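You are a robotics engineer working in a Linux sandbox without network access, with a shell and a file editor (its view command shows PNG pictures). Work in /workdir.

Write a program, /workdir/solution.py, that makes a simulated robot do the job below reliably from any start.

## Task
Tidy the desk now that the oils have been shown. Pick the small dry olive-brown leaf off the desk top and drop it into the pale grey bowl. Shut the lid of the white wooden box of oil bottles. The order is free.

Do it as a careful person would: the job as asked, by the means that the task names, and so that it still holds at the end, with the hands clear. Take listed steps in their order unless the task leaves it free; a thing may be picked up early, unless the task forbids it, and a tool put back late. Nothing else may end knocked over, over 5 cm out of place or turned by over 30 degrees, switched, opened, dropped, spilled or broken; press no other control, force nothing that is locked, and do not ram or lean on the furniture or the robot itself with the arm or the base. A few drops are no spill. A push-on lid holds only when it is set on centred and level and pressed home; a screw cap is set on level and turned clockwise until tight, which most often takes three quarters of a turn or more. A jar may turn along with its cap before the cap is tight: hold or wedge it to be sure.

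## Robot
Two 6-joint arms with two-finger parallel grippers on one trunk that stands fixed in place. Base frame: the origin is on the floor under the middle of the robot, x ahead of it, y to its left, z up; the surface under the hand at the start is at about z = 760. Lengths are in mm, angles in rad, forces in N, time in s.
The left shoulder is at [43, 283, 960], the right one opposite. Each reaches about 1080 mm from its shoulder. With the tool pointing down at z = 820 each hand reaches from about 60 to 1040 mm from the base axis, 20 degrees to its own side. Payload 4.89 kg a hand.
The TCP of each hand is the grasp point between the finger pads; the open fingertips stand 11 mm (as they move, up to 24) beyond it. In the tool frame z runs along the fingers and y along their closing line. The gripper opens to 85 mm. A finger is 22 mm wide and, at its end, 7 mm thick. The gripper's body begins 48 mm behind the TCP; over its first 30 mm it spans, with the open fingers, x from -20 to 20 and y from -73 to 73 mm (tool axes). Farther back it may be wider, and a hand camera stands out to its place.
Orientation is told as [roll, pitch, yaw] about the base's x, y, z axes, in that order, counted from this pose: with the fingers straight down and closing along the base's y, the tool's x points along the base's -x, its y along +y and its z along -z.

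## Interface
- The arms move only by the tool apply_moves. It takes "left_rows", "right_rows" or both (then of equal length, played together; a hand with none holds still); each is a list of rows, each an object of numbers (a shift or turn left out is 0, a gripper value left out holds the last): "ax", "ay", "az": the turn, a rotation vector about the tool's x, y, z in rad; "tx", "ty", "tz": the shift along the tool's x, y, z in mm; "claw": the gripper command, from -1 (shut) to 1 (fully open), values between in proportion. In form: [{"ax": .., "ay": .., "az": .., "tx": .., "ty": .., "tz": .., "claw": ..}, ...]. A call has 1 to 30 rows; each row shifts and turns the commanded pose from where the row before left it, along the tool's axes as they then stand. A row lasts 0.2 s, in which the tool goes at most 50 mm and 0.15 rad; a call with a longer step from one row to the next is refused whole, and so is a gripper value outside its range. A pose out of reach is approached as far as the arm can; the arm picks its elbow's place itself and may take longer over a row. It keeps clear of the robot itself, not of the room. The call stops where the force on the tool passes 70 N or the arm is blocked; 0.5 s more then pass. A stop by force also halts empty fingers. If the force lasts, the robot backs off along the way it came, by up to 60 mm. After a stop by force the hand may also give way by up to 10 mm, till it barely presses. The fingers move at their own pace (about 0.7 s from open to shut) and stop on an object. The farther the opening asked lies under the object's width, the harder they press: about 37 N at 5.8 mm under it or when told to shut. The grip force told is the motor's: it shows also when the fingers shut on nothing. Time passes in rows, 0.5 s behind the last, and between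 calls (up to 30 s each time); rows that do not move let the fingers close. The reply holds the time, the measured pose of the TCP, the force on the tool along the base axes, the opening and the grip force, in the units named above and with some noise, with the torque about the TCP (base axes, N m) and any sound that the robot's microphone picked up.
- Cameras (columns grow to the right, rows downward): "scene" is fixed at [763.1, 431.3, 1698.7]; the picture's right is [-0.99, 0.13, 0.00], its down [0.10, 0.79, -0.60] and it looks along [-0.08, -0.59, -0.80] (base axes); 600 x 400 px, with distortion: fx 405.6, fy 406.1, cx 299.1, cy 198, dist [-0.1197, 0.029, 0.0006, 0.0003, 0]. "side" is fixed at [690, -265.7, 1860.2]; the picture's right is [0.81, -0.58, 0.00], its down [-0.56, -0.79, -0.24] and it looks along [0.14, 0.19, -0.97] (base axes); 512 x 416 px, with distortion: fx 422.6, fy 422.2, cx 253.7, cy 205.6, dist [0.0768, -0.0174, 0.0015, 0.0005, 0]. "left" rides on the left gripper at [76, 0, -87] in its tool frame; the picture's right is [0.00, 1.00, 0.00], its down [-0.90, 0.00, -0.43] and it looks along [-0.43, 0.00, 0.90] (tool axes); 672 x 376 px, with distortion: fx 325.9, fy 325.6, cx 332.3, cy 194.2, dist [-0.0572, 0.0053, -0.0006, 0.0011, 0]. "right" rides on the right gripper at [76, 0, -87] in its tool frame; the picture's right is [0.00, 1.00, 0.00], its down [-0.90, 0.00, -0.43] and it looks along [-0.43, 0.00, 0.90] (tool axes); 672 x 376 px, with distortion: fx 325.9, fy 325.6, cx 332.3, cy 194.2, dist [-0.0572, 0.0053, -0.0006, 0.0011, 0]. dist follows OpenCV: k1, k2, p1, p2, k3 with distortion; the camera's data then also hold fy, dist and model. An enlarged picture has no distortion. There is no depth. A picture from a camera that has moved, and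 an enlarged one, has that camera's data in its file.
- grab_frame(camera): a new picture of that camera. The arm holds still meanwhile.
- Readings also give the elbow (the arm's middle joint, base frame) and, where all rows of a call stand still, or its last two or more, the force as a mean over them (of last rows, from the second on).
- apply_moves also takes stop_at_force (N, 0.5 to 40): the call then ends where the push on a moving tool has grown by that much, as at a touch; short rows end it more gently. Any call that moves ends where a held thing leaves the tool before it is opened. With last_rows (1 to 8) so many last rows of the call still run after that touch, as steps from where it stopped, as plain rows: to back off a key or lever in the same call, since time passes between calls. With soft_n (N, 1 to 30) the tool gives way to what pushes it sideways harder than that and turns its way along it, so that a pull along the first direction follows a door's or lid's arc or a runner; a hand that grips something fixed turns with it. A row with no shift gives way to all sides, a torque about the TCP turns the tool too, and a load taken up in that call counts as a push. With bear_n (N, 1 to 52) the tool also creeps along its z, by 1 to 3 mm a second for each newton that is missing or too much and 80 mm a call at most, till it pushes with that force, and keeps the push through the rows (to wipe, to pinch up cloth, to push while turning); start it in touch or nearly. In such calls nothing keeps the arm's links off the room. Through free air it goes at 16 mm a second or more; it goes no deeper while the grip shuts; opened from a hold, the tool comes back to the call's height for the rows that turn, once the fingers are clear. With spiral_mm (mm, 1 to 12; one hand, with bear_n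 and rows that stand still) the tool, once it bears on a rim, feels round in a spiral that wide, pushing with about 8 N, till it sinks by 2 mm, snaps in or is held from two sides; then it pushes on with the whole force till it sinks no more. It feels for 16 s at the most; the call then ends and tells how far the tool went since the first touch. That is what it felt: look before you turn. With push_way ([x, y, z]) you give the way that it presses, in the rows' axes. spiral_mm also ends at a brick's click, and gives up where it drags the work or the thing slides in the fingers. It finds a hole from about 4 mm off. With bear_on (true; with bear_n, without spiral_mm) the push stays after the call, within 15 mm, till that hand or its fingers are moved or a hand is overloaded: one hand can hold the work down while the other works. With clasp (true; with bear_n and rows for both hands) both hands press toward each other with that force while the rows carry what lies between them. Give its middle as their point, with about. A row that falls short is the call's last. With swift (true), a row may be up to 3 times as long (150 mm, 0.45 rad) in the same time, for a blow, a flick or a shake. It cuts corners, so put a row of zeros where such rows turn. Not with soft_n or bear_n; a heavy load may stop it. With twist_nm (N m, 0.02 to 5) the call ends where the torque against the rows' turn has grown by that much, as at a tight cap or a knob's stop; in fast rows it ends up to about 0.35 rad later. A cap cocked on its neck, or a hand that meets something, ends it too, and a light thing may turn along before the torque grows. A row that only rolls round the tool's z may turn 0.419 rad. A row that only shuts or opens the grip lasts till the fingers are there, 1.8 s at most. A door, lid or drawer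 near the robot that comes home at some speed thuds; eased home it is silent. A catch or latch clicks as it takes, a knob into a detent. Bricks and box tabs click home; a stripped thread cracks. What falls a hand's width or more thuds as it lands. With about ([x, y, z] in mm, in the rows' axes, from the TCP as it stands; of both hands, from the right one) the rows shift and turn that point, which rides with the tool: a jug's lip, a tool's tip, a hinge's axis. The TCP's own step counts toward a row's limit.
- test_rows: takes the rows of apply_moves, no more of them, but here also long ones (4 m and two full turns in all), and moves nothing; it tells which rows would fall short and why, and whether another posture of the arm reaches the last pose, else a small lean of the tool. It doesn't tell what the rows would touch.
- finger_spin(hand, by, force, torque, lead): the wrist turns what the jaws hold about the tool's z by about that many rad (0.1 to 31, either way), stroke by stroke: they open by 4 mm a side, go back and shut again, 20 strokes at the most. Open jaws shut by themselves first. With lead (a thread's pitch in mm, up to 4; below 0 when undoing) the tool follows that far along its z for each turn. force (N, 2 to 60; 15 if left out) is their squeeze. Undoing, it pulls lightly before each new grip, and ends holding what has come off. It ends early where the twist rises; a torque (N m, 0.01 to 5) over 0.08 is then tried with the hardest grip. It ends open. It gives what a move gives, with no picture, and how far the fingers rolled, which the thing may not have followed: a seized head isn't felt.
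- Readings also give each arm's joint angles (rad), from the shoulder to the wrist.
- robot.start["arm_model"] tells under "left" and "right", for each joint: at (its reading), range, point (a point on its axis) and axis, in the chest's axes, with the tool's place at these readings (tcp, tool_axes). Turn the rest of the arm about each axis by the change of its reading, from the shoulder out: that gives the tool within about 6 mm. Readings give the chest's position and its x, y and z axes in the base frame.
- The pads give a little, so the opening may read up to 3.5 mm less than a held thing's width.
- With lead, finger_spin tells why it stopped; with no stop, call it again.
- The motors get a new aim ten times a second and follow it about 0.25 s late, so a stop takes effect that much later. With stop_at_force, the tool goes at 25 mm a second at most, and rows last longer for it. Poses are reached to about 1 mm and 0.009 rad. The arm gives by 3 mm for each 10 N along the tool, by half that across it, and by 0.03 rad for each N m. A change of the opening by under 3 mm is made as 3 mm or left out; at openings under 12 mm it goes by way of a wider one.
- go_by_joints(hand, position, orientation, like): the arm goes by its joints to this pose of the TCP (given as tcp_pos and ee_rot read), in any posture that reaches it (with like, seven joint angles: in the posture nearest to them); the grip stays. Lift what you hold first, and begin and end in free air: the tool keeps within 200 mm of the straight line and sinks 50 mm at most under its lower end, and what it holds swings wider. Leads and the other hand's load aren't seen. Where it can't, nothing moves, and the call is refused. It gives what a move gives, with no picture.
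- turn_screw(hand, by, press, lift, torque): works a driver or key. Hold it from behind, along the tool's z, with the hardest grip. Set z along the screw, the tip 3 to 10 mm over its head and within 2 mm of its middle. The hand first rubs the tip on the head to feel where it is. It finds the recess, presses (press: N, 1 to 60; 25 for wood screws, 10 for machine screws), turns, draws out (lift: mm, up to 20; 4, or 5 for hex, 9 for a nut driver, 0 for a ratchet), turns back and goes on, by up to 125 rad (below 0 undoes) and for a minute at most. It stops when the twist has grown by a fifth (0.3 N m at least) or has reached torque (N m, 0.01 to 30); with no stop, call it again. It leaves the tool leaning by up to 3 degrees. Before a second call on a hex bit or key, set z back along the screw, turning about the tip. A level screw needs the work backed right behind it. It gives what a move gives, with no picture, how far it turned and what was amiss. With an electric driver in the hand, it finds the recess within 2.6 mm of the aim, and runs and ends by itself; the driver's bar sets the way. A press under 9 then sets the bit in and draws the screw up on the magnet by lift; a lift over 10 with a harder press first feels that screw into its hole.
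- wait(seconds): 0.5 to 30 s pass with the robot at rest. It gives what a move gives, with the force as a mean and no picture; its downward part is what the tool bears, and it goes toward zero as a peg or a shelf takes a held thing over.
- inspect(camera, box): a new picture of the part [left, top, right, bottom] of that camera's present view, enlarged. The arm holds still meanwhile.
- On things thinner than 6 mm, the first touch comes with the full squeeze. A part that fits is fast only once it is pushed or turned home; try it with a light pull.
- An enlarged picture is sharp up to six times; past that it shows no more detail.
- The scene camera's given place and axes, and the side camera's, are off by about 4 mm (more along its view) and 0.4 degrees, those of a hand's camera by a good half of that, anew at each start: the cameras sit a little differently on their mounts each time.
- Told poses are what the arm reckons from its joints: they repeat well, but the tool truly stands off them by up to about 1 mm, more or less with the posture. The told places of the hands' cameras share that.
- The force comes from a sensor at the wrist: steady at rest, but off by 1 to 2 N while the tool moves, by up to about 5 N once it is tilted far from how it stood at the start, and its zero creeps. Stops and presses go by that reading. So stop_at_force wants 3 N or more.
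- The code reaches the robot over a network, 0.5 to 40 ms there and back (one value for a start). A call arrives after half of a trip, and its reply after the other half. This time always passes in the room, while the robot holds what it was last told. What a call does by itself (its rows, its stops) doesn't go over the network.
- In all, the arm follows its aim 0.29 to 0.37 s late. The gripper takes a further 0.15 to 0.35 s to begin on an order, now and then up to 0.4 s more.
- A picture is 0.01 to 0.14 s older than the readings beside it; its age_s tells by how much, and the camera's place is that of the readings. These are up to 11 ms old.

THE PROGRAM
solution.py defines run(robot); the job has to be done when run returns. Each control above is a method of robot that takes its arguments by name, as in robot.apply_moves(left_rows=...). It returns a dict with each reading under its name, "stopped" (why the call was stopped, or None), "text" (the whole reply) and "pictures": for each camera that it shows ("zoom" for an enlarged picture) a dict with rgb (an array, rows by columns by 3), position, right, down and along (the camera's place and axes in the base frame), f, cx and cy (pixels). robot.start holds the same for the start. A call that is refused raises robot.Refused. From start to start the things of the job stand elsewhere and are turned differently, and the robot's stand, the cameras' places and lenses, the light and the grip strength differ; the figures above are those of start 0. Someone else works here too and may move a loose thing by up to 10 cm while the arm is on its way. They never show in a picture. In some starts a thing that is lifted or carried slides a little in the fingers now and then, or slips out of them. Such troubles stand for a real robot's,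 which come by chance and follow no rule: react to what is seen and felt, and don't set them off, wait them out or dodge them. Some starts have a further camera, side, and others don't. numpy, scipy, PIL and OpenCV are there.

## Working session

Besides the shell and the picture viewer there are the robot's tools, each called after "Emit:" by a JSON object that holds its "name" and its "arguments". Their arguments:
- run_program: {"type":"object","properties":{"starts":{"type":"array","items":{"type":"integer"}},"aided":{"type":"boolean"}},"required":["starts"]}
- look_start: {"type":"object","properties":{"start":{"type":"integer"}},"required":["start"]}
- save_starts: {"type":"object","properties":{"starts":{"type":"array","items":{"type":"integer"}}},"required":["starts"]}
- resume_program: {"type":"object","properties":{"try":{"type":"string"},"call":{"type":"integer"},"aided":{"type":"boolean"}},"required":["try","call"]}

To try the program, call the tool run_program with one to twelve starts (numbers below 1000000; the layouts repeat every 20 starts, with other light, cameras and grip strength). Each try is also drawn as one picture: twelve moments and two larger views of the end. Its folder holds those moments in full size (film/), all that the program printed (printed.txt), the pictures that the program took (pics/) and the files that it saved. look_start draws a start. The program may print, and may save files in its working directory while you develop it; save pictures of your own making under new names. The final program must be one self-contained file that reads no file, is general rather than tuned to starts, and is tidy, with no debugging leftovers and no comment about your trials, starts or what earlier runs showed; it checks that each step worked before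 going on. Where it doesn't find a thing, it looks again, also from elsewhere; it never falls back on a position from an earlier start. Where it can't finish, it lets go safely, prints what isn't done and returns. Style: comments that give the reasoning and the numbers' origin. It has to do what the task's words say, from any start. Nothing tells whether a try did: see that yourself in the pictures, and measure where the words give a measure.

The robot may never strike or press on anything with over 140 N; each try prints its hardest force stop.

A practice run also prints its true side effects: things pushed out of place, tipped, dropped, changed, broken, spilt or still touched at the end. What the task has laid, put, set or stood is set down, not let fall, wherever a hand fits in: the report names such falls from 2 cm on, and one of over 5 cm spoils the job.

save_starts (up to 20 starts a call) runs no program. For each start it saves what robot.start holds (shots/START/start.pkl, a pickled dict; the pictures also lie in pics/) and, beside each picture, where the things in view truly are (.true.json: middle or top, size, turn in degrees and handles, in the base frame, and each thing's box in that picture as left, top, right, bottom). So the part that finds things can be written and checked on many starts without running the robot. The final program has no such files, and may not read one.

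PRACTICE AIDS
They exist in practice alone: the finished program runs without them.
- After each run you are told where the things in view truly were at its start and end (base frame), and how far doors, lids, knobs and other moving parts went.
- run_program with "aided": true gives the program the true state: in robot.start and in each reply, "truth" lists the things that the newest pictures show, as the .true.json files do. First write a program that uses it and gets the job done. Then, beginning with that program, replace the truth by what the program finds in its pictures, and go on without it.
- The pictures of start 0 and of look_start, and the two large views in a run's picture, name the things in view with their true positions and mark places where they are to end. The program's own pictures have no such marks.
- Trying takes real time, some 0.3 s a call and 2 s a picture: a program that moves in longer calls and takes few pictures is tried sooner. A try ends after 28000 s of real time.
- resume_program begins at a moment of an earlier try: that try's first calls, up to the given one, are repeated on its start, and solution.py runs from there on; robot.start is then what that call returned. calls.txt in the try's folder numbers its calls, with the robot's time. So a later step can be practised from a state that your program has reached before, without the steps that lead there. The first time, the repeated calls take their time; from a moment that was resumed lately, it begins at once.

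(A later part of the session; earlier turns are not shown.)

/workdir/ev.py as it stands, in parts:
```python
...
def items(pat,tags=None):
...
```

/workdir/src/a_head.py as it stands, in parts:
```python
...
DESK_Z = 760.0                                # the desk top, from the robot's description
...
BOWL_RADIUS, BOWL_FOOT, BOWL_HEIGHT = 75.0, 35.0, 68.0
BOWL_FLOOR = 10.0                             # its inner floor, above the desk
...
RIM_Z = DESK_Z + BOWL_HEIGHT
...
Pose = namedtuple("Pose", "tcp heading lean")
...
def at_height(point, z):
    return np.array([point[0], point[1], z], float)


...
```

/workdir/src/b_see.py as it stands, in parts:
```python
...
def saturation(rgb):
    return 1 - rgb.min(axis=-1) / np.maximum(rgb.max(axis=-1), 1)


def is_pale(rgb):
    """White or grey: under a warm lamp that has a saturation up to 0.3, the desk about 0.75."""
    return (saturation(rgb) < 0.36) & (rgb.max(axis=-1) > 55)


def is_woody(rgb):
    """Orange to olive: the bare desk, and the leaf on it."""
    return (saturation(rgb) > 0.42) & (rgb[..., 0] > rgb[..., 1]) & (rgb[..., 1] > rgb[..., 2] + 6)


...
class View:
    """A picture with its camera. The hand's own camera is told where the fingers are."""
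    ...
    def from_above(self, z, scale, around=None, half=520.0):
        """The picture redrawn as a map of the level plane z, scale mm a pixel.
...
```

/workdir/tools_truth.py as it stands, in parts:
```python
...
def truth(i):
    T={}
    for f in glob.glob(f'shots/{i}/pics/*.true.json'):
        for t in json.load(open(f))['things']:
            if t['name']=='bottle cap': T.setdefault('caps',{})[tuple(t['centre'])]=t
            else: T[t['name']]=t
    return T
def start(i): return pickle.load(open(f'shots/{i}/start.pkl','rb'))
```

```bash
cd /workdir && sed -n 12,95p runs/015_start26/trace.txt | cut -c1-190
```

```text
  33.4 looks_at                     tcp [ 618.9 -250.9  919.8] hd 17 ln -0 low 135.8 w 0.0 g 22 F [-0.2, 0.1, 0.6]  
  34.9 open_to/pick/first           tcp [ 619.  -250.5  919.6] hd 17 ln -0 low 135.6 w 36.0 g 0 F [-0.3, -0.1, 0.2]  
  35.7 pick                         tcp [ 620.2 -247.9  889.1] hd 17 ln -0 low 105.1 w 36.0 g 0 F [-0.1, 0.1, 0.5]  
  39.7 pick                         tcp [ 620.2 -247.4  809. ] hd 17 ln 0 low 25.0 w 36.0 g 0 F [-0.1, -0.1, 0.3]  
  41.3 pick                         tcp [ 618.7 -248.   791.6] hd 17 ln -0 low 7.6 w 36.0 g 0 F [-0.1, -0.1, 0.4]  
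  43.2 pick/first                   tcp [ 619.7 -247.2  782.8] hd 17 ln -0 low -1.2 w 36.0 g 0 F [0.1, -0.1, 0.9] stopped in row 7 (right hand): the force on the tool changed 
  44.0 pick                         tcp [ 619.7 -247.2  782.7] hd 17 ln 0 low -1.3 w 36.0 g 0 F [-0.9, 0.1, 5.2]  
  45.6 open_to/grip/pick/first      tcp [ 619.9 -247.2  786.7] hd 17 ln -0 low 2.7 w 0.0 g 20 F [-1.7, 0.6, 6.3] stopped in row 1 (right hand): the force on the tool passed  
  47.3 open_to/pick/first           tcp [ 619.9 -247.3  786.8] hd 17 ln 0 low 2.8 w 36.0 g 0 F [-0.1, -0.2, 0.0]  
  49.3 rise                         tcp [ 619.5 -247.1  887.3] hd 17 ln 0 low 103.3 w 36.0 g 0 F [-0.1, 0.0, -0.2]  
  50.7 open_to/first/run            tcp [ 619.5 -247.1  887.2] hd 17 ln 0 low 103.2 w 0.0 g 24 F [-0.2, 0.0, -0.2]  
  52.4 looks_at                     tcp [ 731.4 -167.3  960.1] hd 21 ln 0 low 176.1 w 0.0 g 24 F [-0.6, 0.2, -0.1]  
  54.3 looks_at                     tcp [ 728.2 -164.9  959.9] hd 61 ln 0 low 175.8 w 0.0 g 24 F [-0.1, -0.4, -0.1]  
  57.5 looks_at                     tcp [ 730.8 -172.4  960. ] hd -20 ln -0 low 176.0 w 0.0 g 24 F [-0.1, 0.1, 0.0]  
  59.5 looks_at                     tcp [ 617.9 -249.1  920.8] hd 17 ln 0 low 136.8 w 0.0 g 24 F [0.2, 0.2, 0.3]  
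  61.1 open_to/pick/first           tcp [ 618.  -248.8  920.9] hd 17 ln 0 low 136.9 w 38.1 g 0 F [0.1, 0.3, 0.2]  
  62.7 pick                         tcp [ 620.5 -246.7  888.4] hd -10 ln 0 low 104.3 w 38.1 g 0 F [-0.1, -0.2, 0.3]  
  66.7 pick                         tcp [ 619.8 -245.7  809.8] hd -10 ln -0 low 25.8 w 38.1 g 0 F [0.2, -0.2, 0.5]  
  68.3 pick                         tcp [ 618.8 -247.1  792.2] hd -10 ln -0 low 8.2 w 38.1 g 0 F [-0.2, -0.6, 0.2]  
  70.4 pick/first                   tcp [ 619.1 -245.3  782.4] hd -10 ln -0 low -1.6 w 38.1 g 0 F [-0.5, 0.2, 0.9] stopped in row 8 (right hand): the force on the tool changed 
  71.2 pick                         tcp [ 619.2 -245.2  782.3] hd -10 ln 0 low -1.7 w 38.1 g 0 F [-0.8, 0.3, 4.6]  
  72.8 open_to/grip/pick/first      tcp [ 619.6 -245.3  784. ] hd -10 ln 0 low 0.0 w 11.9 g 30 F [-1.7, -0.1, 9.3]  
  73.9 pick                         tcp [ 619.5 -245.5  788.2] hd -10 ln 0 low 4.2 w 11.9 g 30 F [0.0, -0.2, 0.0]  
  75.9 rise                         tcp [ 619.4 -245.5  889.6] hd -10 ln 0 low 105.6 w 11.9 g 30 F [-0.1, 0.1, 0.1]  
  79.1 run                          tcp [ 907.6 -148.1  889. ] hd -11 ln -0 low 105.0 w 11.9 g 30 F [-0.1, 0.6, 0.0]  
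  83.8 run/<module>/_run_code       tcp [ 907.5 -147.6  786.5] hd -11 ln 0 low 2.5 w 11.9 g 30 F [0.0, 0.1, 0.1]  
  84.6 open_to/grip/run/<module>    tcp [ 907.5 -147.7  786.7] hd -11 ln 0 low 2.7 w 11.9 g 30 F [-0.2, 0.1, 0.2]  
  85.8 open_to/run/<module>/_run_code tcp [ 907.5 -147.7  786.6] hd -11 ln 0 low 2.6 w 30.1 g 0 F [-0.4, -0.1, 0.2]  
  87.9 rise                         tcp [ 906.8 -147.8  888.3] hd -11 ln 0 low 104.2 w 30.1 g 0 F [-0.2, -0.3, 0.1]  
  89.3 open_to/run/<module>/_run_code tcp [ 906.8 -147.8  888.4] hd -11 ln 0 low 104.3 w 0.0 g 24 F [-0.2, -0.3, 0.2]  
  90.9 looks_at                     tcp [ 804.1 -125.2  960.9] hd 22 ln 0 low 176.9 w 0.0 g 24 F [0.0, -0.1, -0.2]  
  92.3 slide_bowl                   tcp [ 814.  -127.1  888.9] hd 22 ln -0 low 104.9 w 0.0 g 23 F [0.0, 0.1, 0.7]  
  96.2 slide_bowl                   tcp [ 814.7 -127.1  809.6] hd 22 ln -0 low 25.6 w 0.0 g 24 F [-0.2, 0.2, 0.5]  
 100.0 slide_bowl/run/<module>      tcp [ 886.5 -140.5  809.7] hd 22 ln -0 low 25.7 w 0.0 g 24 F [-0.6, 0.7, 1.4]  
 102.2 slide_bowl                   tcp [ 857.3 -134.3  888.8] hd 22 ln -0 low 104.8 w 0.0 g 24 F [-0.1, 0.3, -0.1]  
 103.4 looks_at                     tcp [ 807.3 -122.7  959.7] hd 22 ln 0 low 175.6 w 0.0 g 24 F [0.0, -0.3, -0.1]  
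 104.4 open_to/grip/tidy_leaf       tcp [ 807.1 -122.2  960.1] hd 22 ln 0 low 176.0 w 0.0 g 24 F [0.1, 0.3, -0.2]  
 105.3 looks_at                     tcp [ 829.3 -126.5  961. ] hd 21 ln -0 low 177.0 w 0.0 g 24 F [-0.6, 0.0, -0.1]  
 107.2 looks_at                     tcp [ 827.3 -123.1  959.8] hd 61 ln 0 low 175.8 w 0.0 g 24 F [-0.2, 0.2, 0.3]  
 110.4 looks_at                     tcp [ 830.3 -131.4  960. ] hd -19 ln 0 low 176.0 w 0.0 g 24 F [-0.2, 0.1, 0.6]  
 112.5 looks_at                     tcp [ 904.9 -149.3  920.9] hd 18 ln 0 low 136.9 w 0.0 g 23 F [-0.3, 0.1, 0.3]  
 114.7 looks_at                     tcp [ 906.6 -149.6  921.1] hd 64 ln 0 low 137.1 w 0.0 g 24 F [-0.4, 0.3, -0.1]  
 118.2 looks_at                     tcp [ 702.4 -387.1 1143.5] hd 3 ln 0 low 359.5 w 0.0 g 24 F [-0.3, 0.1, 0.1]  
 120.3 looks_at                     tcp [ 645.6 -159.8 1142.4] hd 24 ln -0 low 358.4 w 0.0 g 24 F [0.0, 0.1, 0.6]  
 122.0 looks_at                     tcp [ 784.5 -113.  1143.4] hd 50 ln 0 low 359.4 w 0.0 g 24 F [-0.8, 0.1, 1.0]  
 124.6 looks_at                     tcp [ 810.  -204.7 1141.3] hd -18 ln -0 low 357.3 w 0.0 g 24 F [-0.3, 0.3, 0.3]  
 127.3 looks_at                     tcp [ 505.6 -329.7 1143.1] hd 11 ln 0 low 359.1 w 0.0 g 24 F [-0.1, 0.2, 0.4]  
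 130.6 slide_bowl                   tcp [ 813.6 -119.1  885.5] hd 21 ln -1 low 101.4 w 0.0 g 24 F [-0.1, 0.4, 0.3]  
 134.4 slide_bowl                   tcp [ 815.2 -119.6  808.9] hd 21 ln 0 low 24.9 w 0.0 g 24 F [-0.3, 0.4, 0.7]  
 139.0 slide_bowl/make_room/tidy_leaf tcp [755.7 -46.6 809.1] hd 21 ln 0 low 25.1 w 0.0 g 24 F [0.3, -1.1, 0.4]  
 141.4 slide_bowl                   tcp [774.9 -68.7 888.4] hd 21 ln -0 low 104.3 w 0.0 g 24 F [-0.2, 0.1, 0.0]  
 142.9 looks_at                     tcp [ 831.9 -126.2  959.6] hd 21 ln -0 low 175.5 w 0.0 g 24 F [-0.1, -0.1, 0.0]  
 143.8 open_to/grip/tidy_leaf       tcp [ 832.  -126.2  959.8] hd 21 ln -0 low 175.7 w 0.0 g 24 F [0.0, 0.0, 0.3]  
 144.7 looks_at                     tcp [ 806.5 -106.1  960.5] hd 23 ln 0 low 176.5 w 0.0 g 24 F [0.2, -0.3, -0.3]  
 146.6 looks_at                     tcp [ 803.1 -101.5  961.3] hd 63 ln 0 low 177.3 w 0.0 g 24 F [0.0, -0.2, 0.5]  
 149.8 looks_at                     tcp [ 806.9 -110.6  959.2] hd -17 ln 0 low 175.2 w 0.0 g 24 F [-0.3, 0.2, 0.1]  
 151.8 looks_at                     tcp [ 900.4 -148.5  922. ] hd 18 ln 0 low 138.0 w 0.0 g 24 F [-0.6, 0.4, 0.3]  
 153.7 open_to/pick/tidy_leaf       tcp [ 900.5 -148.6  921.8] hd 18 ln 0 low 137.8 w 38.1 g 0 F [-0.5, 0.5, 0.4]  
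 157.9 pick                         tcp [ 899.4 -147.5  889.2] hd 140 ln 0 low 105.2 w 38.1 g 0 F [-0.6, 0.5, 0.0]  
 162.0 pick                         tcp [ 902.5 -146.   809.5] hd 139 ln 0 low 25.5 w 38.1 g 0 F [-0.5, -0.1, 0.4]  
 163.6 pick                         tcp [ 902.2 -147.2  791.8] hd 139 ln -0 low 7.8 w 38.1 g 0 F [-0.2, 0.3, 0.4]  
 165.5 pick/tidy_leaf               tcp [ 903.2 -146.9  782.4] hd 139 ln -0 low -1.6 w 38.1 g 0 F [-0.4, 0.1, 1.2] stopped in row 6 (right hand): the force on the tool changed 
 166.3 pick                         tcp [ 903.3 -146.8  782.4] hd 139 ln -0 low -1.6 w 38.1 g 0 F [-0.6, -0.2, 4.1]  
 168.3 open_to/grip/pick/tidy_leaf  tcp [ 903.4 -147.   784. ] hd 139 ln -0 low -0.0 w 11.9 g 30 F [-1.7, -1.3, 7.3]  
 169.3 pick                         tcp [ 903.1 -147.2  788.5] hd 139 ln -0 low 4.5 w 11.9 g 30 F [-0.3, -0.1, 0.1]  
 171.4 rise                         tcp [ 902.7 -147.1  889.5] hd 139 ln -0 low 105.5 w 11.9 g 30 F [-0.1, 0.3, 0.2]  
 175.4 drop                         tcp [ 798.3 -110.1  889.5] hd 23 ln 0 low 105.5 w 11.9 g 30 F [0.0, -0.1, 0.1]  
 179.4 drop                         tcp [ 799.9 -107.8  808.5] hd 23 ln 0 low 24.5 w 11.9 g 30 F [-0.3, 0.1, 0.5]  
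 180.2 open_to/grip/drop/tidy_leaf  tcp [ 799.9 -107.8  808.5] hd 23 ln 0 low 24.5 w 11.9 g 30 F [-0.2, 0.3, 0.7]  
 182.1 rise                         tcp [ 800.8 -107.5  889.2] hd 23 ln -0 low 105.1 w 11.9 g 30 F [-0.5, 0.2, 0.1]  
 182.9 open_to/grip/tidy_leaf       tcp [ 800.8 -107.5  889.2] hd 23 ln -0 low 105.1 w 11.9 g 30 F [-0.6, 0.2, 0.1]  
 183.7 drop                         tcp [ 800.3 -108.6  889.3] hd 23 ln 0 low 105.3 w 11.9 g 30 F [-0.2, 0.1, 0.2]  
 187.7 drop                         tcp [ 799.7 -109.1  809.2] hd 22 ln 0 low 25.2 w 11.9 g 30 F [-0.3, 0.2, 0.9]  
 188.5 open_to/grip/drop/tidy_leaf  tcp [ 799.7 -109.1  809.3] hd 22 ln 0 low 25.3 w 11.9 g 30 F [-0.4, 0.1, 0.9]  
 190.4 rise                         tcp [ 799.9 -109.   889.2] hd 22 ln -0 low 105.2 w 11.9 g 29 F [-0.4, 0.2, 0.2]  
 191.2 open_to/grip/tidy_leaf       tcp [ 800.  -108.9  888.8] hd 22 ln -0 low 104.8 w 11.9 g 29 F [-0.4, 0.0, 0.0]  
 192.0 drop                         tcp [ 800.  -108.9  888.8] hd 23 ln -0 low 104.8 w 11.9 g 30 F [-0.3, 0.1, -0.1]  
 196.0 drop                         tcp [ 800.9 -106.3  809.5] hd 23 ln 0 low 25.4 w 11.9 g 30 F [-0.3, 0.3, 0.4]  
 196.8 open_to/grip/drop/tidy_leaf  tcp [ 800.9 -106.3  809.6] hd 23 ln 0 low 25.5 w 11.9 g 30 F [-0.5, 0.3, 0.6]  
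 198.7 rise                         tcp [ 800.5 -106.5  888.6] hd 23 ln 0 low 104.5 w 11.9 g 30 F [-0.2, 0.1, 0.2]  
 199.5 open_to/grip/tidy_leaf       tcp [ 800.5 -106.5  888.6] hd 23 ln 0 low 104.5 w 11.9 g 30 F [-0.2, 0.1, 0.2]  
 200.3 drop                         tcp [ 800.9 -107.6  888.7] hd 23 ln 0 low 104.6 w 11.9 g 30 F [-0.4, 0.1, 0.1]  
 204.3 drop                         tcp [ 800.2 -107.5  809.5] hd 23 ln -0 low 25.5 w 11.9 g 30 F [-0.2, 0.2, 0.8]  
 205.1 open_to/grip/drop/tidy_leaf  tcp [ 800.2 -107.5  809.6] hd 23 ln -0 low 25.6 w 11.9 g 30 F [0.0, 0.2, 1.0]  
```

```bash
cd /workdir && grep -h -E "pick|slide" runs/015_start32/trace.txt runs/015_start39/trace.txt | cut -c1-170
```

```text
  37.2 open_to/pick/first           tcp [666.5 -33.5 919.5] hd 32 ln 0 low 135.5 w 34.0 g 0 F [-0.2, -0.5, 0.1]  
  38.2 pick                         tcp [666.8 -29.7 889.2] hd 45 ln -0 low 105.1 w 34.0 g 0 F [0.1, -0.2, 0.4]  
  42.3 pick                         tcp [667.2 -28.3 808.9] hd 45 ln 0 low 24.8 w 34.0 g 0 F [-0.2, -0.3, 0.4]  
  44.0 pick                         tcp [666.7 -29.2 791.9] hd 45 ln -0 low 7.9 w 34.0 g 0 F [0.3, -0.1, 0.5]  
  45.9 pick/first                   tcp [666.7 -29.2 783. ] hd 45 ln -0 low -1.0 w 34.0 g 0 F [-0.3, -0.1, 1.1] stopped in row 7 (right hand): the force on the tool chang
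  46.8 pick                         tcp [666.7 -29.3 783. ] hd 45 ln 0 low -1.1 w 34.0 g 0 F [-0.6, -0.8, 4.5]  
  48.6 open_to/grip/pick/first      tcp [666.1 -28.8 784.2] hd 45 ln 0 low 0.2 w 12.0 g 32 F [-1.9, -0.5, 6.9]  
  49.7 pick                         tcp [666.2 -28.7 788.6] hd 45 ln 0 low 4.6 w 12.0 g 31 F [-0.2, -0.2, -0.3]  
  68.2 slide_bowl                   tcp [ 783.2 -207.   888.7] hd 15 ln 0 low 104.7 w 0.0 g 26 F [-0.3, 0.2, 0.6]  
  72.2 slide_bowl                   tcp [ 784.9 -207.4  808.9] hd 15 ln 0 low 24.9 w 0.0 g 26 F [0.1, -0.2, 0.3]  
  76.5 slide_bowl/run/<module>      tcp [ 794.8 -120.7  809.1] hd 15 ln 0 low 25.1 w 0.0 g 26 F [0.0, -1.3, 0.2]  
  79.0 slide_bowl                   tcp [ 791.  -150.1  889. ] hd 16 ln -0 low 104.9 w 0.0 g 26 F [-0.4, -0.2, -0.4]  
  91.7 open_to/pick/tidy_leaf       tcp [ 784.6 -104.7  920.9] hd 23 ln 0 low 136.9 w 34.8 g 0 F [-0.1, -0.5, 0.4]  
  94.6 pick                         tcp [797.4 -43.6 891. ] hd 90 ln -30 low 104.7 w 34.8 g 0 F [1.0, -0.3, 1.2]  
  99.1 pick                         tcp [796.4 -88.4 812. ] hd 90 ln -30 low 25.7 w 34.8 g 0 F [1.0, 0.4, 1.4]  
 100.9 pick                         tcp [ 796.5 -103.2  794. ] hd 90 ln -30 low 7.7 w 34.8 g 0 F [0.6, 0.3, 1.0]  
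 102.9 pick/tidy_leaf               tcp [ 797.  -102.9  785.1] hd 90 ln -30 low -1.2 w 34.8 g 0 F [0.4, -0.2, 1.8] stopped in row 7 (right hand): the force on the tool ch
 103.8 pick                         tcp [ 797.  -102.9  785.1] hd 90 ln -30 low -1.2 w 34.8 g 0 F [-0.4, -0.9, 5.3]  
 105.7 open_to/grip/pick/tidy_leaf  tcp [ 796.6 -102.5  786.5] hd 90 ln -30 low 0.2 w 12.0 g 32 F [-0.9, 1.0, 8.0]  
 106.8 pick                         tcp [ 796.8 -103.7  790.8] hd 90 ln -30 low 4.5 w 12.0 g 32 F [0.6, 0.0, 0.7]  
  36.1 open_to/pick/first           tcp [ 668.9 -245.2  920.2] hd 16 ln -0 low 136.2 w 33.9 g 0 F [0.5, 0.6, -0.2]  
  37.2 pick                         tcp [ 669.7 -243.2  889.4] hd 26 ln 0 low 105.4 w 33.9 g 0 F [0.5, 0.3, -0.2]  
  41.3 pick                         tcp [ 670.1 -243.1  809.5] hd 26 ln 0 low 25.5 w 33.9 g 0 F [0.3, 0.7, -0.4]  
  43.0 pick                         tcp [ 668.9 -243.4  791.7] hd 26 ln 0 low 7.7 w 33.9 g 0 F [0.6, 0.8, -0.1]  
  44.8 pick/first                   tcp [ 669.3 -243.4  783. ] hd 26 ln -0 low -1.1 w 33.9 g 0 F [0.3, -0.6, 0.9] stopped in row 7 (right hand): the force on the tool cha
  45.8 pick                         tcp [ 669.3 -243.4  782.9] hd 26 ln -0 low -1.2 w 33.9 g 0 F [-1.0, -0.5, 4.9]  
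  47.6 open_to/grip/pick/first      tcp [ 668.9 -243.1  784.1] hd 26 ln -0 low 0.1 w 11.9 g 24 F [-1.8, -0.4, 7.3]  
  48.8 pick                         tcp [ 668.6 -243.2  788.6] hd 26 ln -0 low 4.6 w 11.9 g 24 F [-0.2, 0.6, -0.8]  
  67.9 slide_bowl                   tcp [776.9 -72.4 888.7] hd 26 ln -0 low 104.7 w 0.0 g 18 F [0.3, 0.2, 0.2]  
  71.9 slide_bowl                   tcp [777.3 -72.6 809.1] hd 26 ln 0 low 25.1 w 0.0 g 18 F [0.2, -0.1, -0.1]  
  76.0 slide_bowl/run/<module>      tcp [857.2 -77.9 809.1] hd 26 ln -0 low 25.1 w 0.0 g 18 F [-1.6, 1.1, 0.0]  
  78.5 slide_bowl                   tcp [827.2 -76.6 889. ] hd 27 ln 0 low 105.0 w 0.0 g 18 F [0.8, -0.3, -1.2]  
 158.6 slide_bowl                   tcp [786.7 -69.8 888.9] hd 25 ln 0 low 104.9 w 0.0 g 19 F [0.7, -0.4, -0.3]  
 162.6 slide_bowl                   tcp [787.9 -70.3 809.1] hd 25 ln 0 low 25.1 w 0.0 g 18 F [1.7, -0.1, 0.3]  
 167.3 slide_bowl/make_room/tidy_leaf tcp [697.4 -37.6 809.4] hd 25 ln -0 low 25.4 w 0.0 g 18 F [1.0, -0.6, -0.4]  
 169.6 slide_bowl                   tcp [725.6 -48.2 889. ] hd 25 ln -0 low 105.0 w 0.0 g 19 F [0.6, -0.8, -0.5]  
 196.9 slide_bowl                   tcp [755.2 -58.9 889.6] hd 27 ln -0 low 105.5 w 0.0 g 18 F [0.9, -0.1, -0.6]  
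 201.0 slide_bowl                   tcp [756.9 -60.7 808.7] hd 27 ln 0 low 24.7 w 0.0 g 19 F [0.5, 0.5, 0.5]  
 204.5 slide_bowl/make_room/tidy_leaf tcp [700.1 -27.6 808.5] hd 26 ln 0 low 24.5 w 0.0 g 18 F [2.6, -1.1, 1.0]  
 207.0 slide_bowl                   tcp [726.  -42.4 888.3] hd 26 ln 0 low 104.3 w 0.0 g 18 F [0.7, 0.2, -0.9]  
 219.4 open_to/pick/tidy_leaf       tcp [869.  -85.8 921. ] hd 22 ln -0 low 136.9 w 36.0 g 0 F [0.4, 0.4, -0.4]  
 220.5 pick                         tcp [872.  -83.5 888.5] hd 15 ln 0 low 104.5 w 36.0 g 0 F [0.8, -0.2, -0.3]  
 224.6 pick                         tcp [870.8 -84.4 809.5] hd 15 ln 0 low 25.5 w 36.0 g 0 F [0.7, 0.2, 0.5]  
 226.2 pick                         tcp [869.9 -84.8 792.1] hd 15 ln 0 low 8.1 w 36.0 g 0 F [0.9, -0.2, 0.5]  
 228.4 pick/tidy_leaf               tcp [869.6 -84.7 782.5] hd 15 ln 0 low -1.5 w 36.0 g 0 F [0.4, 0.1, 0.6] stopped in row 8 (right hand): the force on the tool changed 
 229.3 pick                         tcp [869.6 -84.7 782.4] hd 15 ln 0 low -1.6 w 36.0 g 0 F [-0.3, -0.5, 3.6]  
 231.2 open_to/grip/pick/tidy_leaf  tcp [869.7 -84.6 784. ] hd 15 ln 0 low -0.0 w 11.9 g 24 F [-0.5, -0.7, 7.0]  
 232.3 pick                         tcp [869.3 -84.5 788.3] hd 15 ln 0 low 4.3 w 11.9 g 24 F [0.1, -0.5, -0.8]  
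 249.6 slide_bowl                   tcp [768.2 -64.5 888.4] hd 28 ln -0 low 104.4 w 0.0 g 18 F [0.7, -0.5, -0.5]  
 253.7 slide_bowl                   tcp [766.9 -65.4 809.5] hd 28 ln 0 low 25.5 w 0.0 g 19 F [0.7, -1.0, -0.6]  
 257.6 slide_bowl/put_bowl_back     tcp [842.3 -89.  809.6] hd 28 ln -0 low 25.6 w 0.0 g 19 F [-1.7, 0.1, 0.8]  
 259.9 slide_bowl                   tcp [814.8 -79.9 889.1] hd 27 ln -0 low 105.1 w 0.0 g 19 F [0.9, 0.1, -1.3]  
```

```bash
cd /workdir && cat src/x_grip.py; python3 - <<'E'
import sys; sys.path.insert(0,'/workdir')
from ev import *
from PIL import Image
ims=[]
for run in sorted(glob.glob('runs/01[0145]*')):
  n=0
  for name,v,T in items(run[5:],('drop',)):
    if T['tcp'][2]>840: continue
    n+=1
    if n>2: break
    b=at_height(T['slop bowl']['centre'],RIM_Z)
    rgb, seen, _ = v.from_above(DESK_Z + BOWL_FLOOR, 1.0, b, BOWL_FOOT)
    print(name,'%.2f'%is_pale(rgb[seen]).mean(),'sat',np.percentile(saturation(rgb[seen]),[10,50,90]).round(2),'max',np.percentile(rgb[seen].max(-1),[10,50,90]).round())
    if n==1 and ('015' in name or '50' in name): ims.append(v.rgb.astype(np.uint8))
Image.fromarray(np.vstack([np.hstack(ims[:2]),np.hstack(ims[2:4])])).save('v/m.png')
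E
```

```text
def run(robot):
    R=Reach(robot.start); H=Hand(robot,'right'); rng=np.random.default_rng(1)
    def leaf():
        for t in H.readings['truth']:
            if t['name']=='dry leaf': return t
    H.open_to(34); H.move(Pose(np.array([620,-100,950.]),0,0))
    home=np.array([720,-150,760.])
    for lean,askew,slow in CONF:
        press=1.5
        for _ in range(3):
            lf=leaf(); c=np.array(lf['centre']); hd=deg((lf['yaw']+askew+90)%180-90)
            op=22+np.hypot(24*np.sin(deg(askew)),12*np.cos(deg(askew)))
            g=tip_pose(at_height(c,DESK_Z)+np.r_[rng.normal(0,1.5,2),0],hd,deg(lean))
            H.open_to(op); H.move(raised(H.pose,790,op),raised(g,790,op),raised(g,768,op))
            if apart(leaf()['centre'],c)<3: break
        s=H.move(g._replace(tcp=g.tcp-6*UP),touch=3,step=2)
        h0=lowest(H.pose,op)-760; f0=H.readings['right_contact_force'][2]
        if press: H.move(H.pose._replace(tcp=H.pose.tcp-press*UP))
        h1=lowest(H.pose,op)-760; f1=H.readings['right_contact_force'][2]
        H._play([{'claw':2*o/85-1} for o in list(np.arange(op-slow,7,-slow))+[0]] if slow else [{'claw':-1}]); w=H.opening; f2=H.readings['right_contact_force'][2]; h2=lowest(H.pose,op)-760
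        H.move(raised(H.pose,770,12),step=5); H.move(raised(H.pose,790,12),step=15); w2=H.opening; l2=leaf()
        print(lean,askew,slow,'h %.1f'%h2,'w',w,w2,'OK' if l2['centre'][2]>780 else 'FAIL moved %.0f'%apart(l2['centre'],c),end=' | ' if not slow else '\n')
        if w2>1:
            d=tip_pose(home,deg(rng.uniform(-40,40)),deg(lean))
            H.move(raised(d,790,12),raised(d,763,12),step=20)
        H.open_to(max(w2,12)+16)
010_start41/043_right drop 0.93 sat [0.17 0.2  0.26] max [ 70.  93. 118.]
010_start42/041_right drop 0.76 sat [0.19 0.21 0.24] max [46. 65. 85.]
010_start43/041_right drop 0.97 sat [0.27 0.29 0.32] max [ 83. 105. 125.]
011_start50/090_right drop 0.91 sat [0.15 0.22 0.3 ] max [ 57.  84. 112.]
011_start53/040_right drop 0.93 sat [0.25 0.28 0.35] max [ 64.  98. 116.]
011_start55/094_right drop 0.96 sat [0.04 0.06 0.09] max [64. 79. 91.]
014_start39/078_right drop 0.80 sat [0.05 0.1  0.22] max [47. 78. 92.]
015_start26/144_right drop 0.52 sat [0.19 0.26 0.31] max [33. 56. 77.]
015_start26/152_right drop 0.60 sat [0.19 0.25 0.31] max [37. 64. 85.]
015_start32/088_right drop 0.88 sat [0.09 0.12 0.17] max [52. 68. 85.]
015_start39/186_right drop 0.88 sat [0.05 0.13 0.23] max [ 55.  89. 110.]
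```

View /workdir/v/m.png

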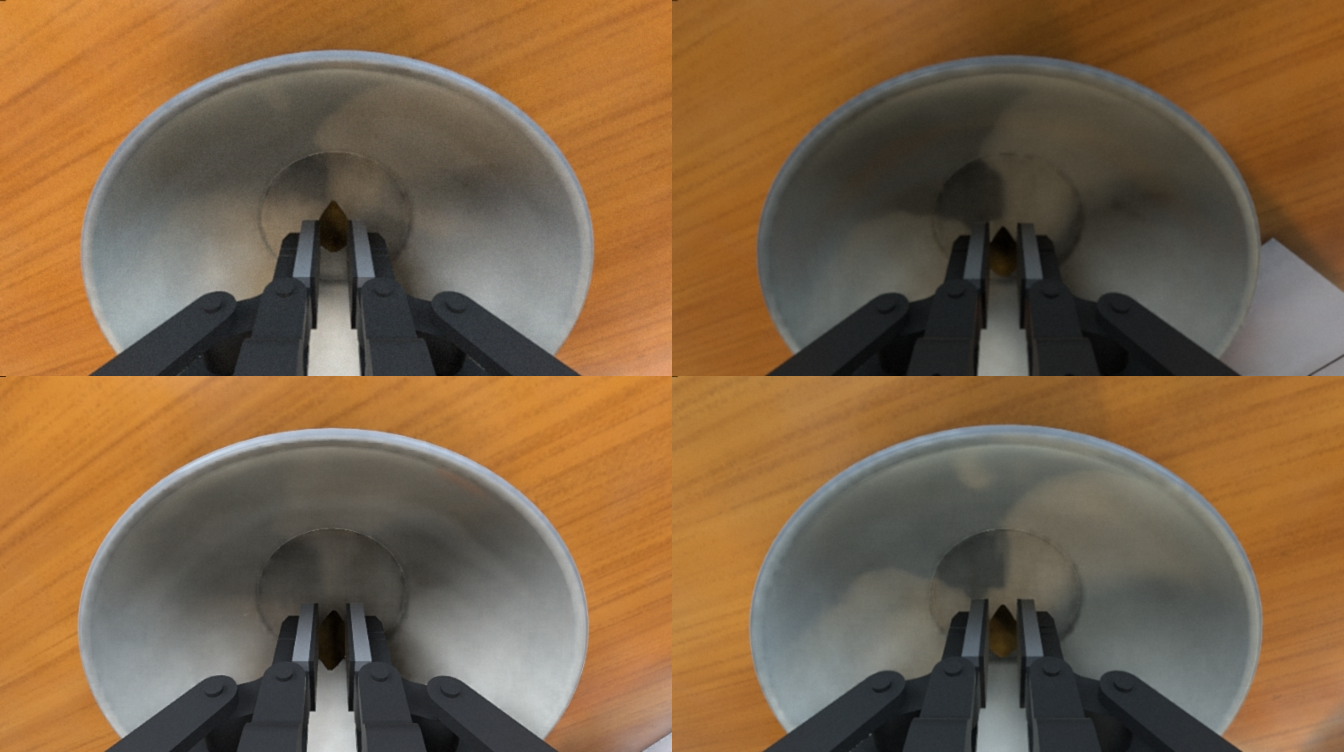

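Emit:
{"name": "save_starts", "arguments": {"starts": [200,201,202,203,204,205,206,207,208,209,210,211,212,213,214,215,216,217,218,219]}}

```text
shots/200: start.pkl, pics/000_scene.true.json, pics/000_right.true.json, pics/000_left.true.json, pics/000_side.true.json
shots/201: start.pkl, pics/000_scene.true.json, pics/000_right.true.json, pics/000_left.true.json, pics/000_side.true.json
shots/202: start.pkl, pics/000_scene.true.json, pics/000_right.true.json, pics/000_left.true.json, pics/000_side.true.json
shots/203: start.pkl, pics/000_scene.true.json, pics/000_right.true.json, pics/000_left.true.json, pics/000_side.true.json
shots/204: start.pkl, pics/000_scene.true.json, pics/000_right.true.json, pics/000_left.true.json, pics/000_side.true.json
shots/205: start.pkl, pics/000_scene.true.json, pics/000_right.true.json, pics/000_left.true.json, pics/000_side.true.json
shots/206: start.pkl, pics/000_scene.true.json, pics/000_right.true.json, pics/000_left.true.json, pics/000_side.true.json
shots/207: start.pkl, pics/000_scene.true.json, pics/000_right.true.json, pics/000_left.true.json, pics/000_side.true.json
shots/208: start.pkl, pics/000_scene.true.json, pics/000_right.true.json, pics/000_left.true.json, pics/000_side.true.json
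shots/209: start.pkl, pics/000_scene.true.json, pics/000_right.true.json, pics/000_left.true.json, pics/000_side.true.json
shots/210: start.pkl, pics/000_scene.true.json, pics/000_right.true.json, pics/000_left.true.json, pics/000_side.true.json
shots/211: start.pkl, pics/000_scene.true.json, pics/000_right.true.json, pics/000_left.true.json, pics/000_side.true.json
shots/212: start.pkl, pics/000_scene.true.json, pics/000_right.true.json, pics/000_left.true.json, pics/000_side.true.json
shots/213: start.pkl, pics/000_scene.true.json, pics/000_right.true.json, pics/000_left.true.json, pics/000_side.true.json
shots/214: start.pkl, pics/000_scene.true.json, pics/000_right.true.json, pics/000_left.true.json, pics/000_side.true.json
shots/215: start.pkl, pics/000_scene.true.json, pics/000_right.true.json, pics/000_left.true.json, pics/000_side.true.json
shots/216: start.pkl, pics/000_scene.true.json, pics/000_right.true.json, pics/000_left.true.json, pics/000_side.true.json
shots/217: start.pkl, pics/000_scene.true.json, pics/000_right.true.json, pics/000_left.true.json, pics/000_side.true.json
shots/218: start.pkl, pics/000_scene.true.json, pics/000_right.true.json, pics/000_left.true.json, pics/000_side.true.json
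shots/219: start.pkl, pics/000_scene.true.json, pics/000_right.true.json, pics/000_left.true.json, pics/000_side.true.json
```

Emit:
{"name": "save_starts", "arguments": {"starts": [220,221,222,223,224,225,226,227,228,229,230,231,232,233,234,235,236,237,238,239]}}

```text
shots/220: start.pkl, pics/000_scene.true.json, pics/000_right.true.json, pics/000_left.true.json, pics/000_side.true.json
shots/221: start.pkl, pics/000_scene.true.json, pics/000_right.true.json, pics/000_left.true.json, pics/000_side.true.json
shots/222: start.pkl, pics/000_scene.true.json, pics/000_right.true.json, pics/000_left.true.json, pics/000_side.true.json
shots/223: start.pkl, pics/000_scene.true.json, pics/000_right.true.json, pics/000_left.true.json, pics/000_side.true.json
shots/224: start.pkl, pics/000_scene.true.json, pics/000_right.true.json, pics/000_left.true.json, pics/000_side.true.json
shots/225: start.pkl, pics/000_scene.true.json, pics/000_right.true.json, pics/000_left.true.json, pics/000_side.true.json
shots/226: start.pkl, pics/000_scene.true.json, pics/000_right.true.json, pics/000_left.true.json, pics/000_side.true.json
shots/227: start.pkl, pics/000_scene.true.json, pics/000_right.true.json, pics/000_left.true.json, pics/000_side.true.json
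shots/228: start.pkl, pics/000_scene.true.json, pics/000_right.true.json, pics/000_left.true.json, pics/000_side.true.json
shots/229: start.pkl, pics/000_scene.true.json, pics/000_right.true.json, pics/000_left.true.json, pics/000_side.true.json
shots/230: start.pkl, pics/000_scene.true.json, pics/000_right.true.json, pics/000_left.true.json, pics/000_side.true.json
shots/231: start.pkl, pics/000_scene.true.json, pics/000_right.true.json, pics/000_left.true.json, pics/000_side.true.json
shots/232: start.pkl, pics/000_scene.true.json, pics/000_right.true.json, pics/000_left.true.json, pics/000_side.true.json
shots/233: start.pkl, pics/000_scene.true.json, pics/000_right.true.json, pics/000_left.true.json, pics/000_side.true.json
shots/234: start.pkl, pics/000_scene.true.json, pics/000_right.true.json, pics/000_left.true.json, pics/000_side.true.json
shots/235: start.pkl, pics/000_scene.true.json, pics/000_right.true.json, pics/000_left.true.json, pics/000_side.true.json
shots/236: start.pkl, pics/000_scene.true.json, pics/000_right.true.json, pics/000_left.true.json, pics/000_side.true.json
shots/237: start.pkl, pics/000_scene.true.json, pics/000_right.true.json, pics/000_left.true.json, pics/000_side.true.json
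shots/238: start.pkl, pics/000_scene.true.json, pics/000_right.true.json, pics/000_left.true.json, pics/000_side.true.json
shots/239: start.pkl, pics/000_scene.true.json, pics/000_right.true.json, pics/000_left.true.json, pics/000_side.true.json
```

```bash
cd /workdir && cat > t11.py <<'E'
from ev import *
rows=[]
for i in list(range(20))+list(range(200,240)):
    s=start(i); T=truth(i)
    for c in s['pictures']:
        p=s['pictures'][c]; v=View(p,Pose(np.array(s[c+'_tcp_pos']),0,0),85) if c in('left','right') else View(p)
        b=at_height(T['slop bowl']['centre'],RIM_Z)
        rgb,seen,pl=v.from_above(RIM_Z,3.0,b,140); r=np.linalg.norm(pl-b,axis=-1)
        m=seen&(r<62); w=seen&(r>100)&is_woody(rgb)
        if m.sum()<600 or w.sum()<300: continue
        sb=saturation(rgb[m]); sw=saturation(rgb[w])
        rows.append((i,c,*np.percentile(sb,[50,90]),np.percentile(rgb[m].max(-1),10),*np.percentile(sw,[10,50])))
rows.sort(key=lambda r:-r[2])
print(len(rows))
for r in rows[:14]: print(r[0],r[1],'bowl sat %.2f %.2f val10 %.0f  wood %.2f %.2f'%r[2:])
A=np.array([r[2:] for r in rows]); print(np.percentile(A,[0,5,50,95,100],axis=0).round(2))
E
python3 t11.py
```

```text
169
233 side bowl sat 0.35 0.37 val10 204  wood 0.76 0.80
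207 scene bowl sat 0.32 0.34 val10 140  wood 0.69 0.78
207 side bowl sat 0.28 0.31 val10 152  wood 0.76 0.80
232 scene bowl sat 0.27 0.29 val10 207  wood 0.74 0.79
235 scene bowl sat 0.26 0.28 val10 133  wood 0.63 0.75
17 side bowl sat 0.25 0.27 val10 122  wood 0.58 0.75
219 scene bowl sat 0.25 0.30 val10 161  wood 0.72 0.78
17 scene bowl sat 0.24 0.25 val10 136  wood 0.74 0.77
232 right bowl sat 0.24 0.27 val10 191  wood 0.47 0.78
230 scene bowl sat 0.23 0.26 val10 155  wood 0.67 0.75
215 scene bowl sat 0.23 0.25 val10 119  wood 0.66 0.75
13 side bowl sat 0.23 0.25 val10 148  wood 0.68 0.74
221 scene bowl sat 0.23 0.25 val10 138  wood 0.48 0.75
239 scene bowl sat 0.23 0.26 val10 156  wood 0.68 0.73
[[4.0000e-02 7.0000e-02 1.1032e+02 4.3000e-01 6.7000e-01]
 [5.0000e-02 1.0000e-01 1.2025e+02 5.1000e-01 6.9000e-01]
 [1.4000e-01 1.8000e-01 1.5600e+02 6.9000e-01 7.4000e-01]
 [2.4000e-01 2.7000e-01 2.0068e+02 7.3000e-01 7.7000e-01]
 [3.5000e-01 3.7000e-01 2.4842e+02 7.6000e-01 8.0000e-01]]
```

```bash
cd /workdir && python3 - <<'E'
import sys; sys.path.insert(0,'/workdir')
from ev import *
A=[]
for i in list(range(20))+list(range(200,240)):
    s=start(i)
    for c,p in s['pictures'].items():
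        rgb=p['rgb'].astype(np.float32); w=rgb[is_woody(rgb)&(saturation(rgb)>0.6)]
        A.append([len(w)/rgb[...,0].size,*np.median(w/w[:,:1],axis=0)[1:],np.median(w[:,0])])
print(np.percentile(A,[0,5,50,95,100],axis=0).round(3))
A=[]
for pat in('010*','011_start5*','015_start32'):
  for name,v,T in items(pat):
    rgb=v.rgb; w=rgb[is_woody(rgb)&(saturation(rgb)>0.6)]
    A.append((name[:11],len(w)/rgb[...,0].size,*np.median(w/w[:,:1],axis=0)[1:]))
for k in sorted({a[0] for a in A}): print(k,np.percentile([a[1:] for a in A if a[0]==k],[0,50,100],axis=0).T.round(2).tolist())
E
```

```text
[[1.7700e-01 5.3700e-01 1.9700e-01 1.4200e+02]
 [1.9700e-01 5.7200e-01 2.2500e-01 1.5095e+02]
 [3.4600e-01 6.1100e-01 2.5500e-01 1.8150e+02]
 [4.6300e-01 6.5000e-01 2.8700e-01 2.2405e+02]
 [5.1300e-01 6.7400e-01 3.1700e-01 2.5400e+02]]
010_start41 [[0.29, 0.47, 0.81], [0.58, 0.59, 0.61], [0.22, 0.24, 0.26]]
010_start42 [[0.33, 0.44, 0.73], [0.58, 0.61, 0.62], [0.23, 0.26, 0.28]]
010_start43 [[0.29, 0.39, 0.75], [0.54, 0.55, 0.58], [0.21, 0.22, 0.23]]
011_start50 [[0.29, 0.58, 0.71], [0.58, 0.6, 0.63], [0.22, 0.24, 0.28]]
011_start53 [[0.31, 0.5, 0.86], [0.55, 0.56, 0.6], [0.2, 0.21, 0.26]]
011_start55 [[0.25, 0.47, 0.74], [0.64, 0.65, 0.69], [0.27, 0.3, 0.33]]
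015_start32 [[0.27, 0.6, 0.87], [0.6, 0.63, 0.65], [0.26, 0.27, 0.28]]
```

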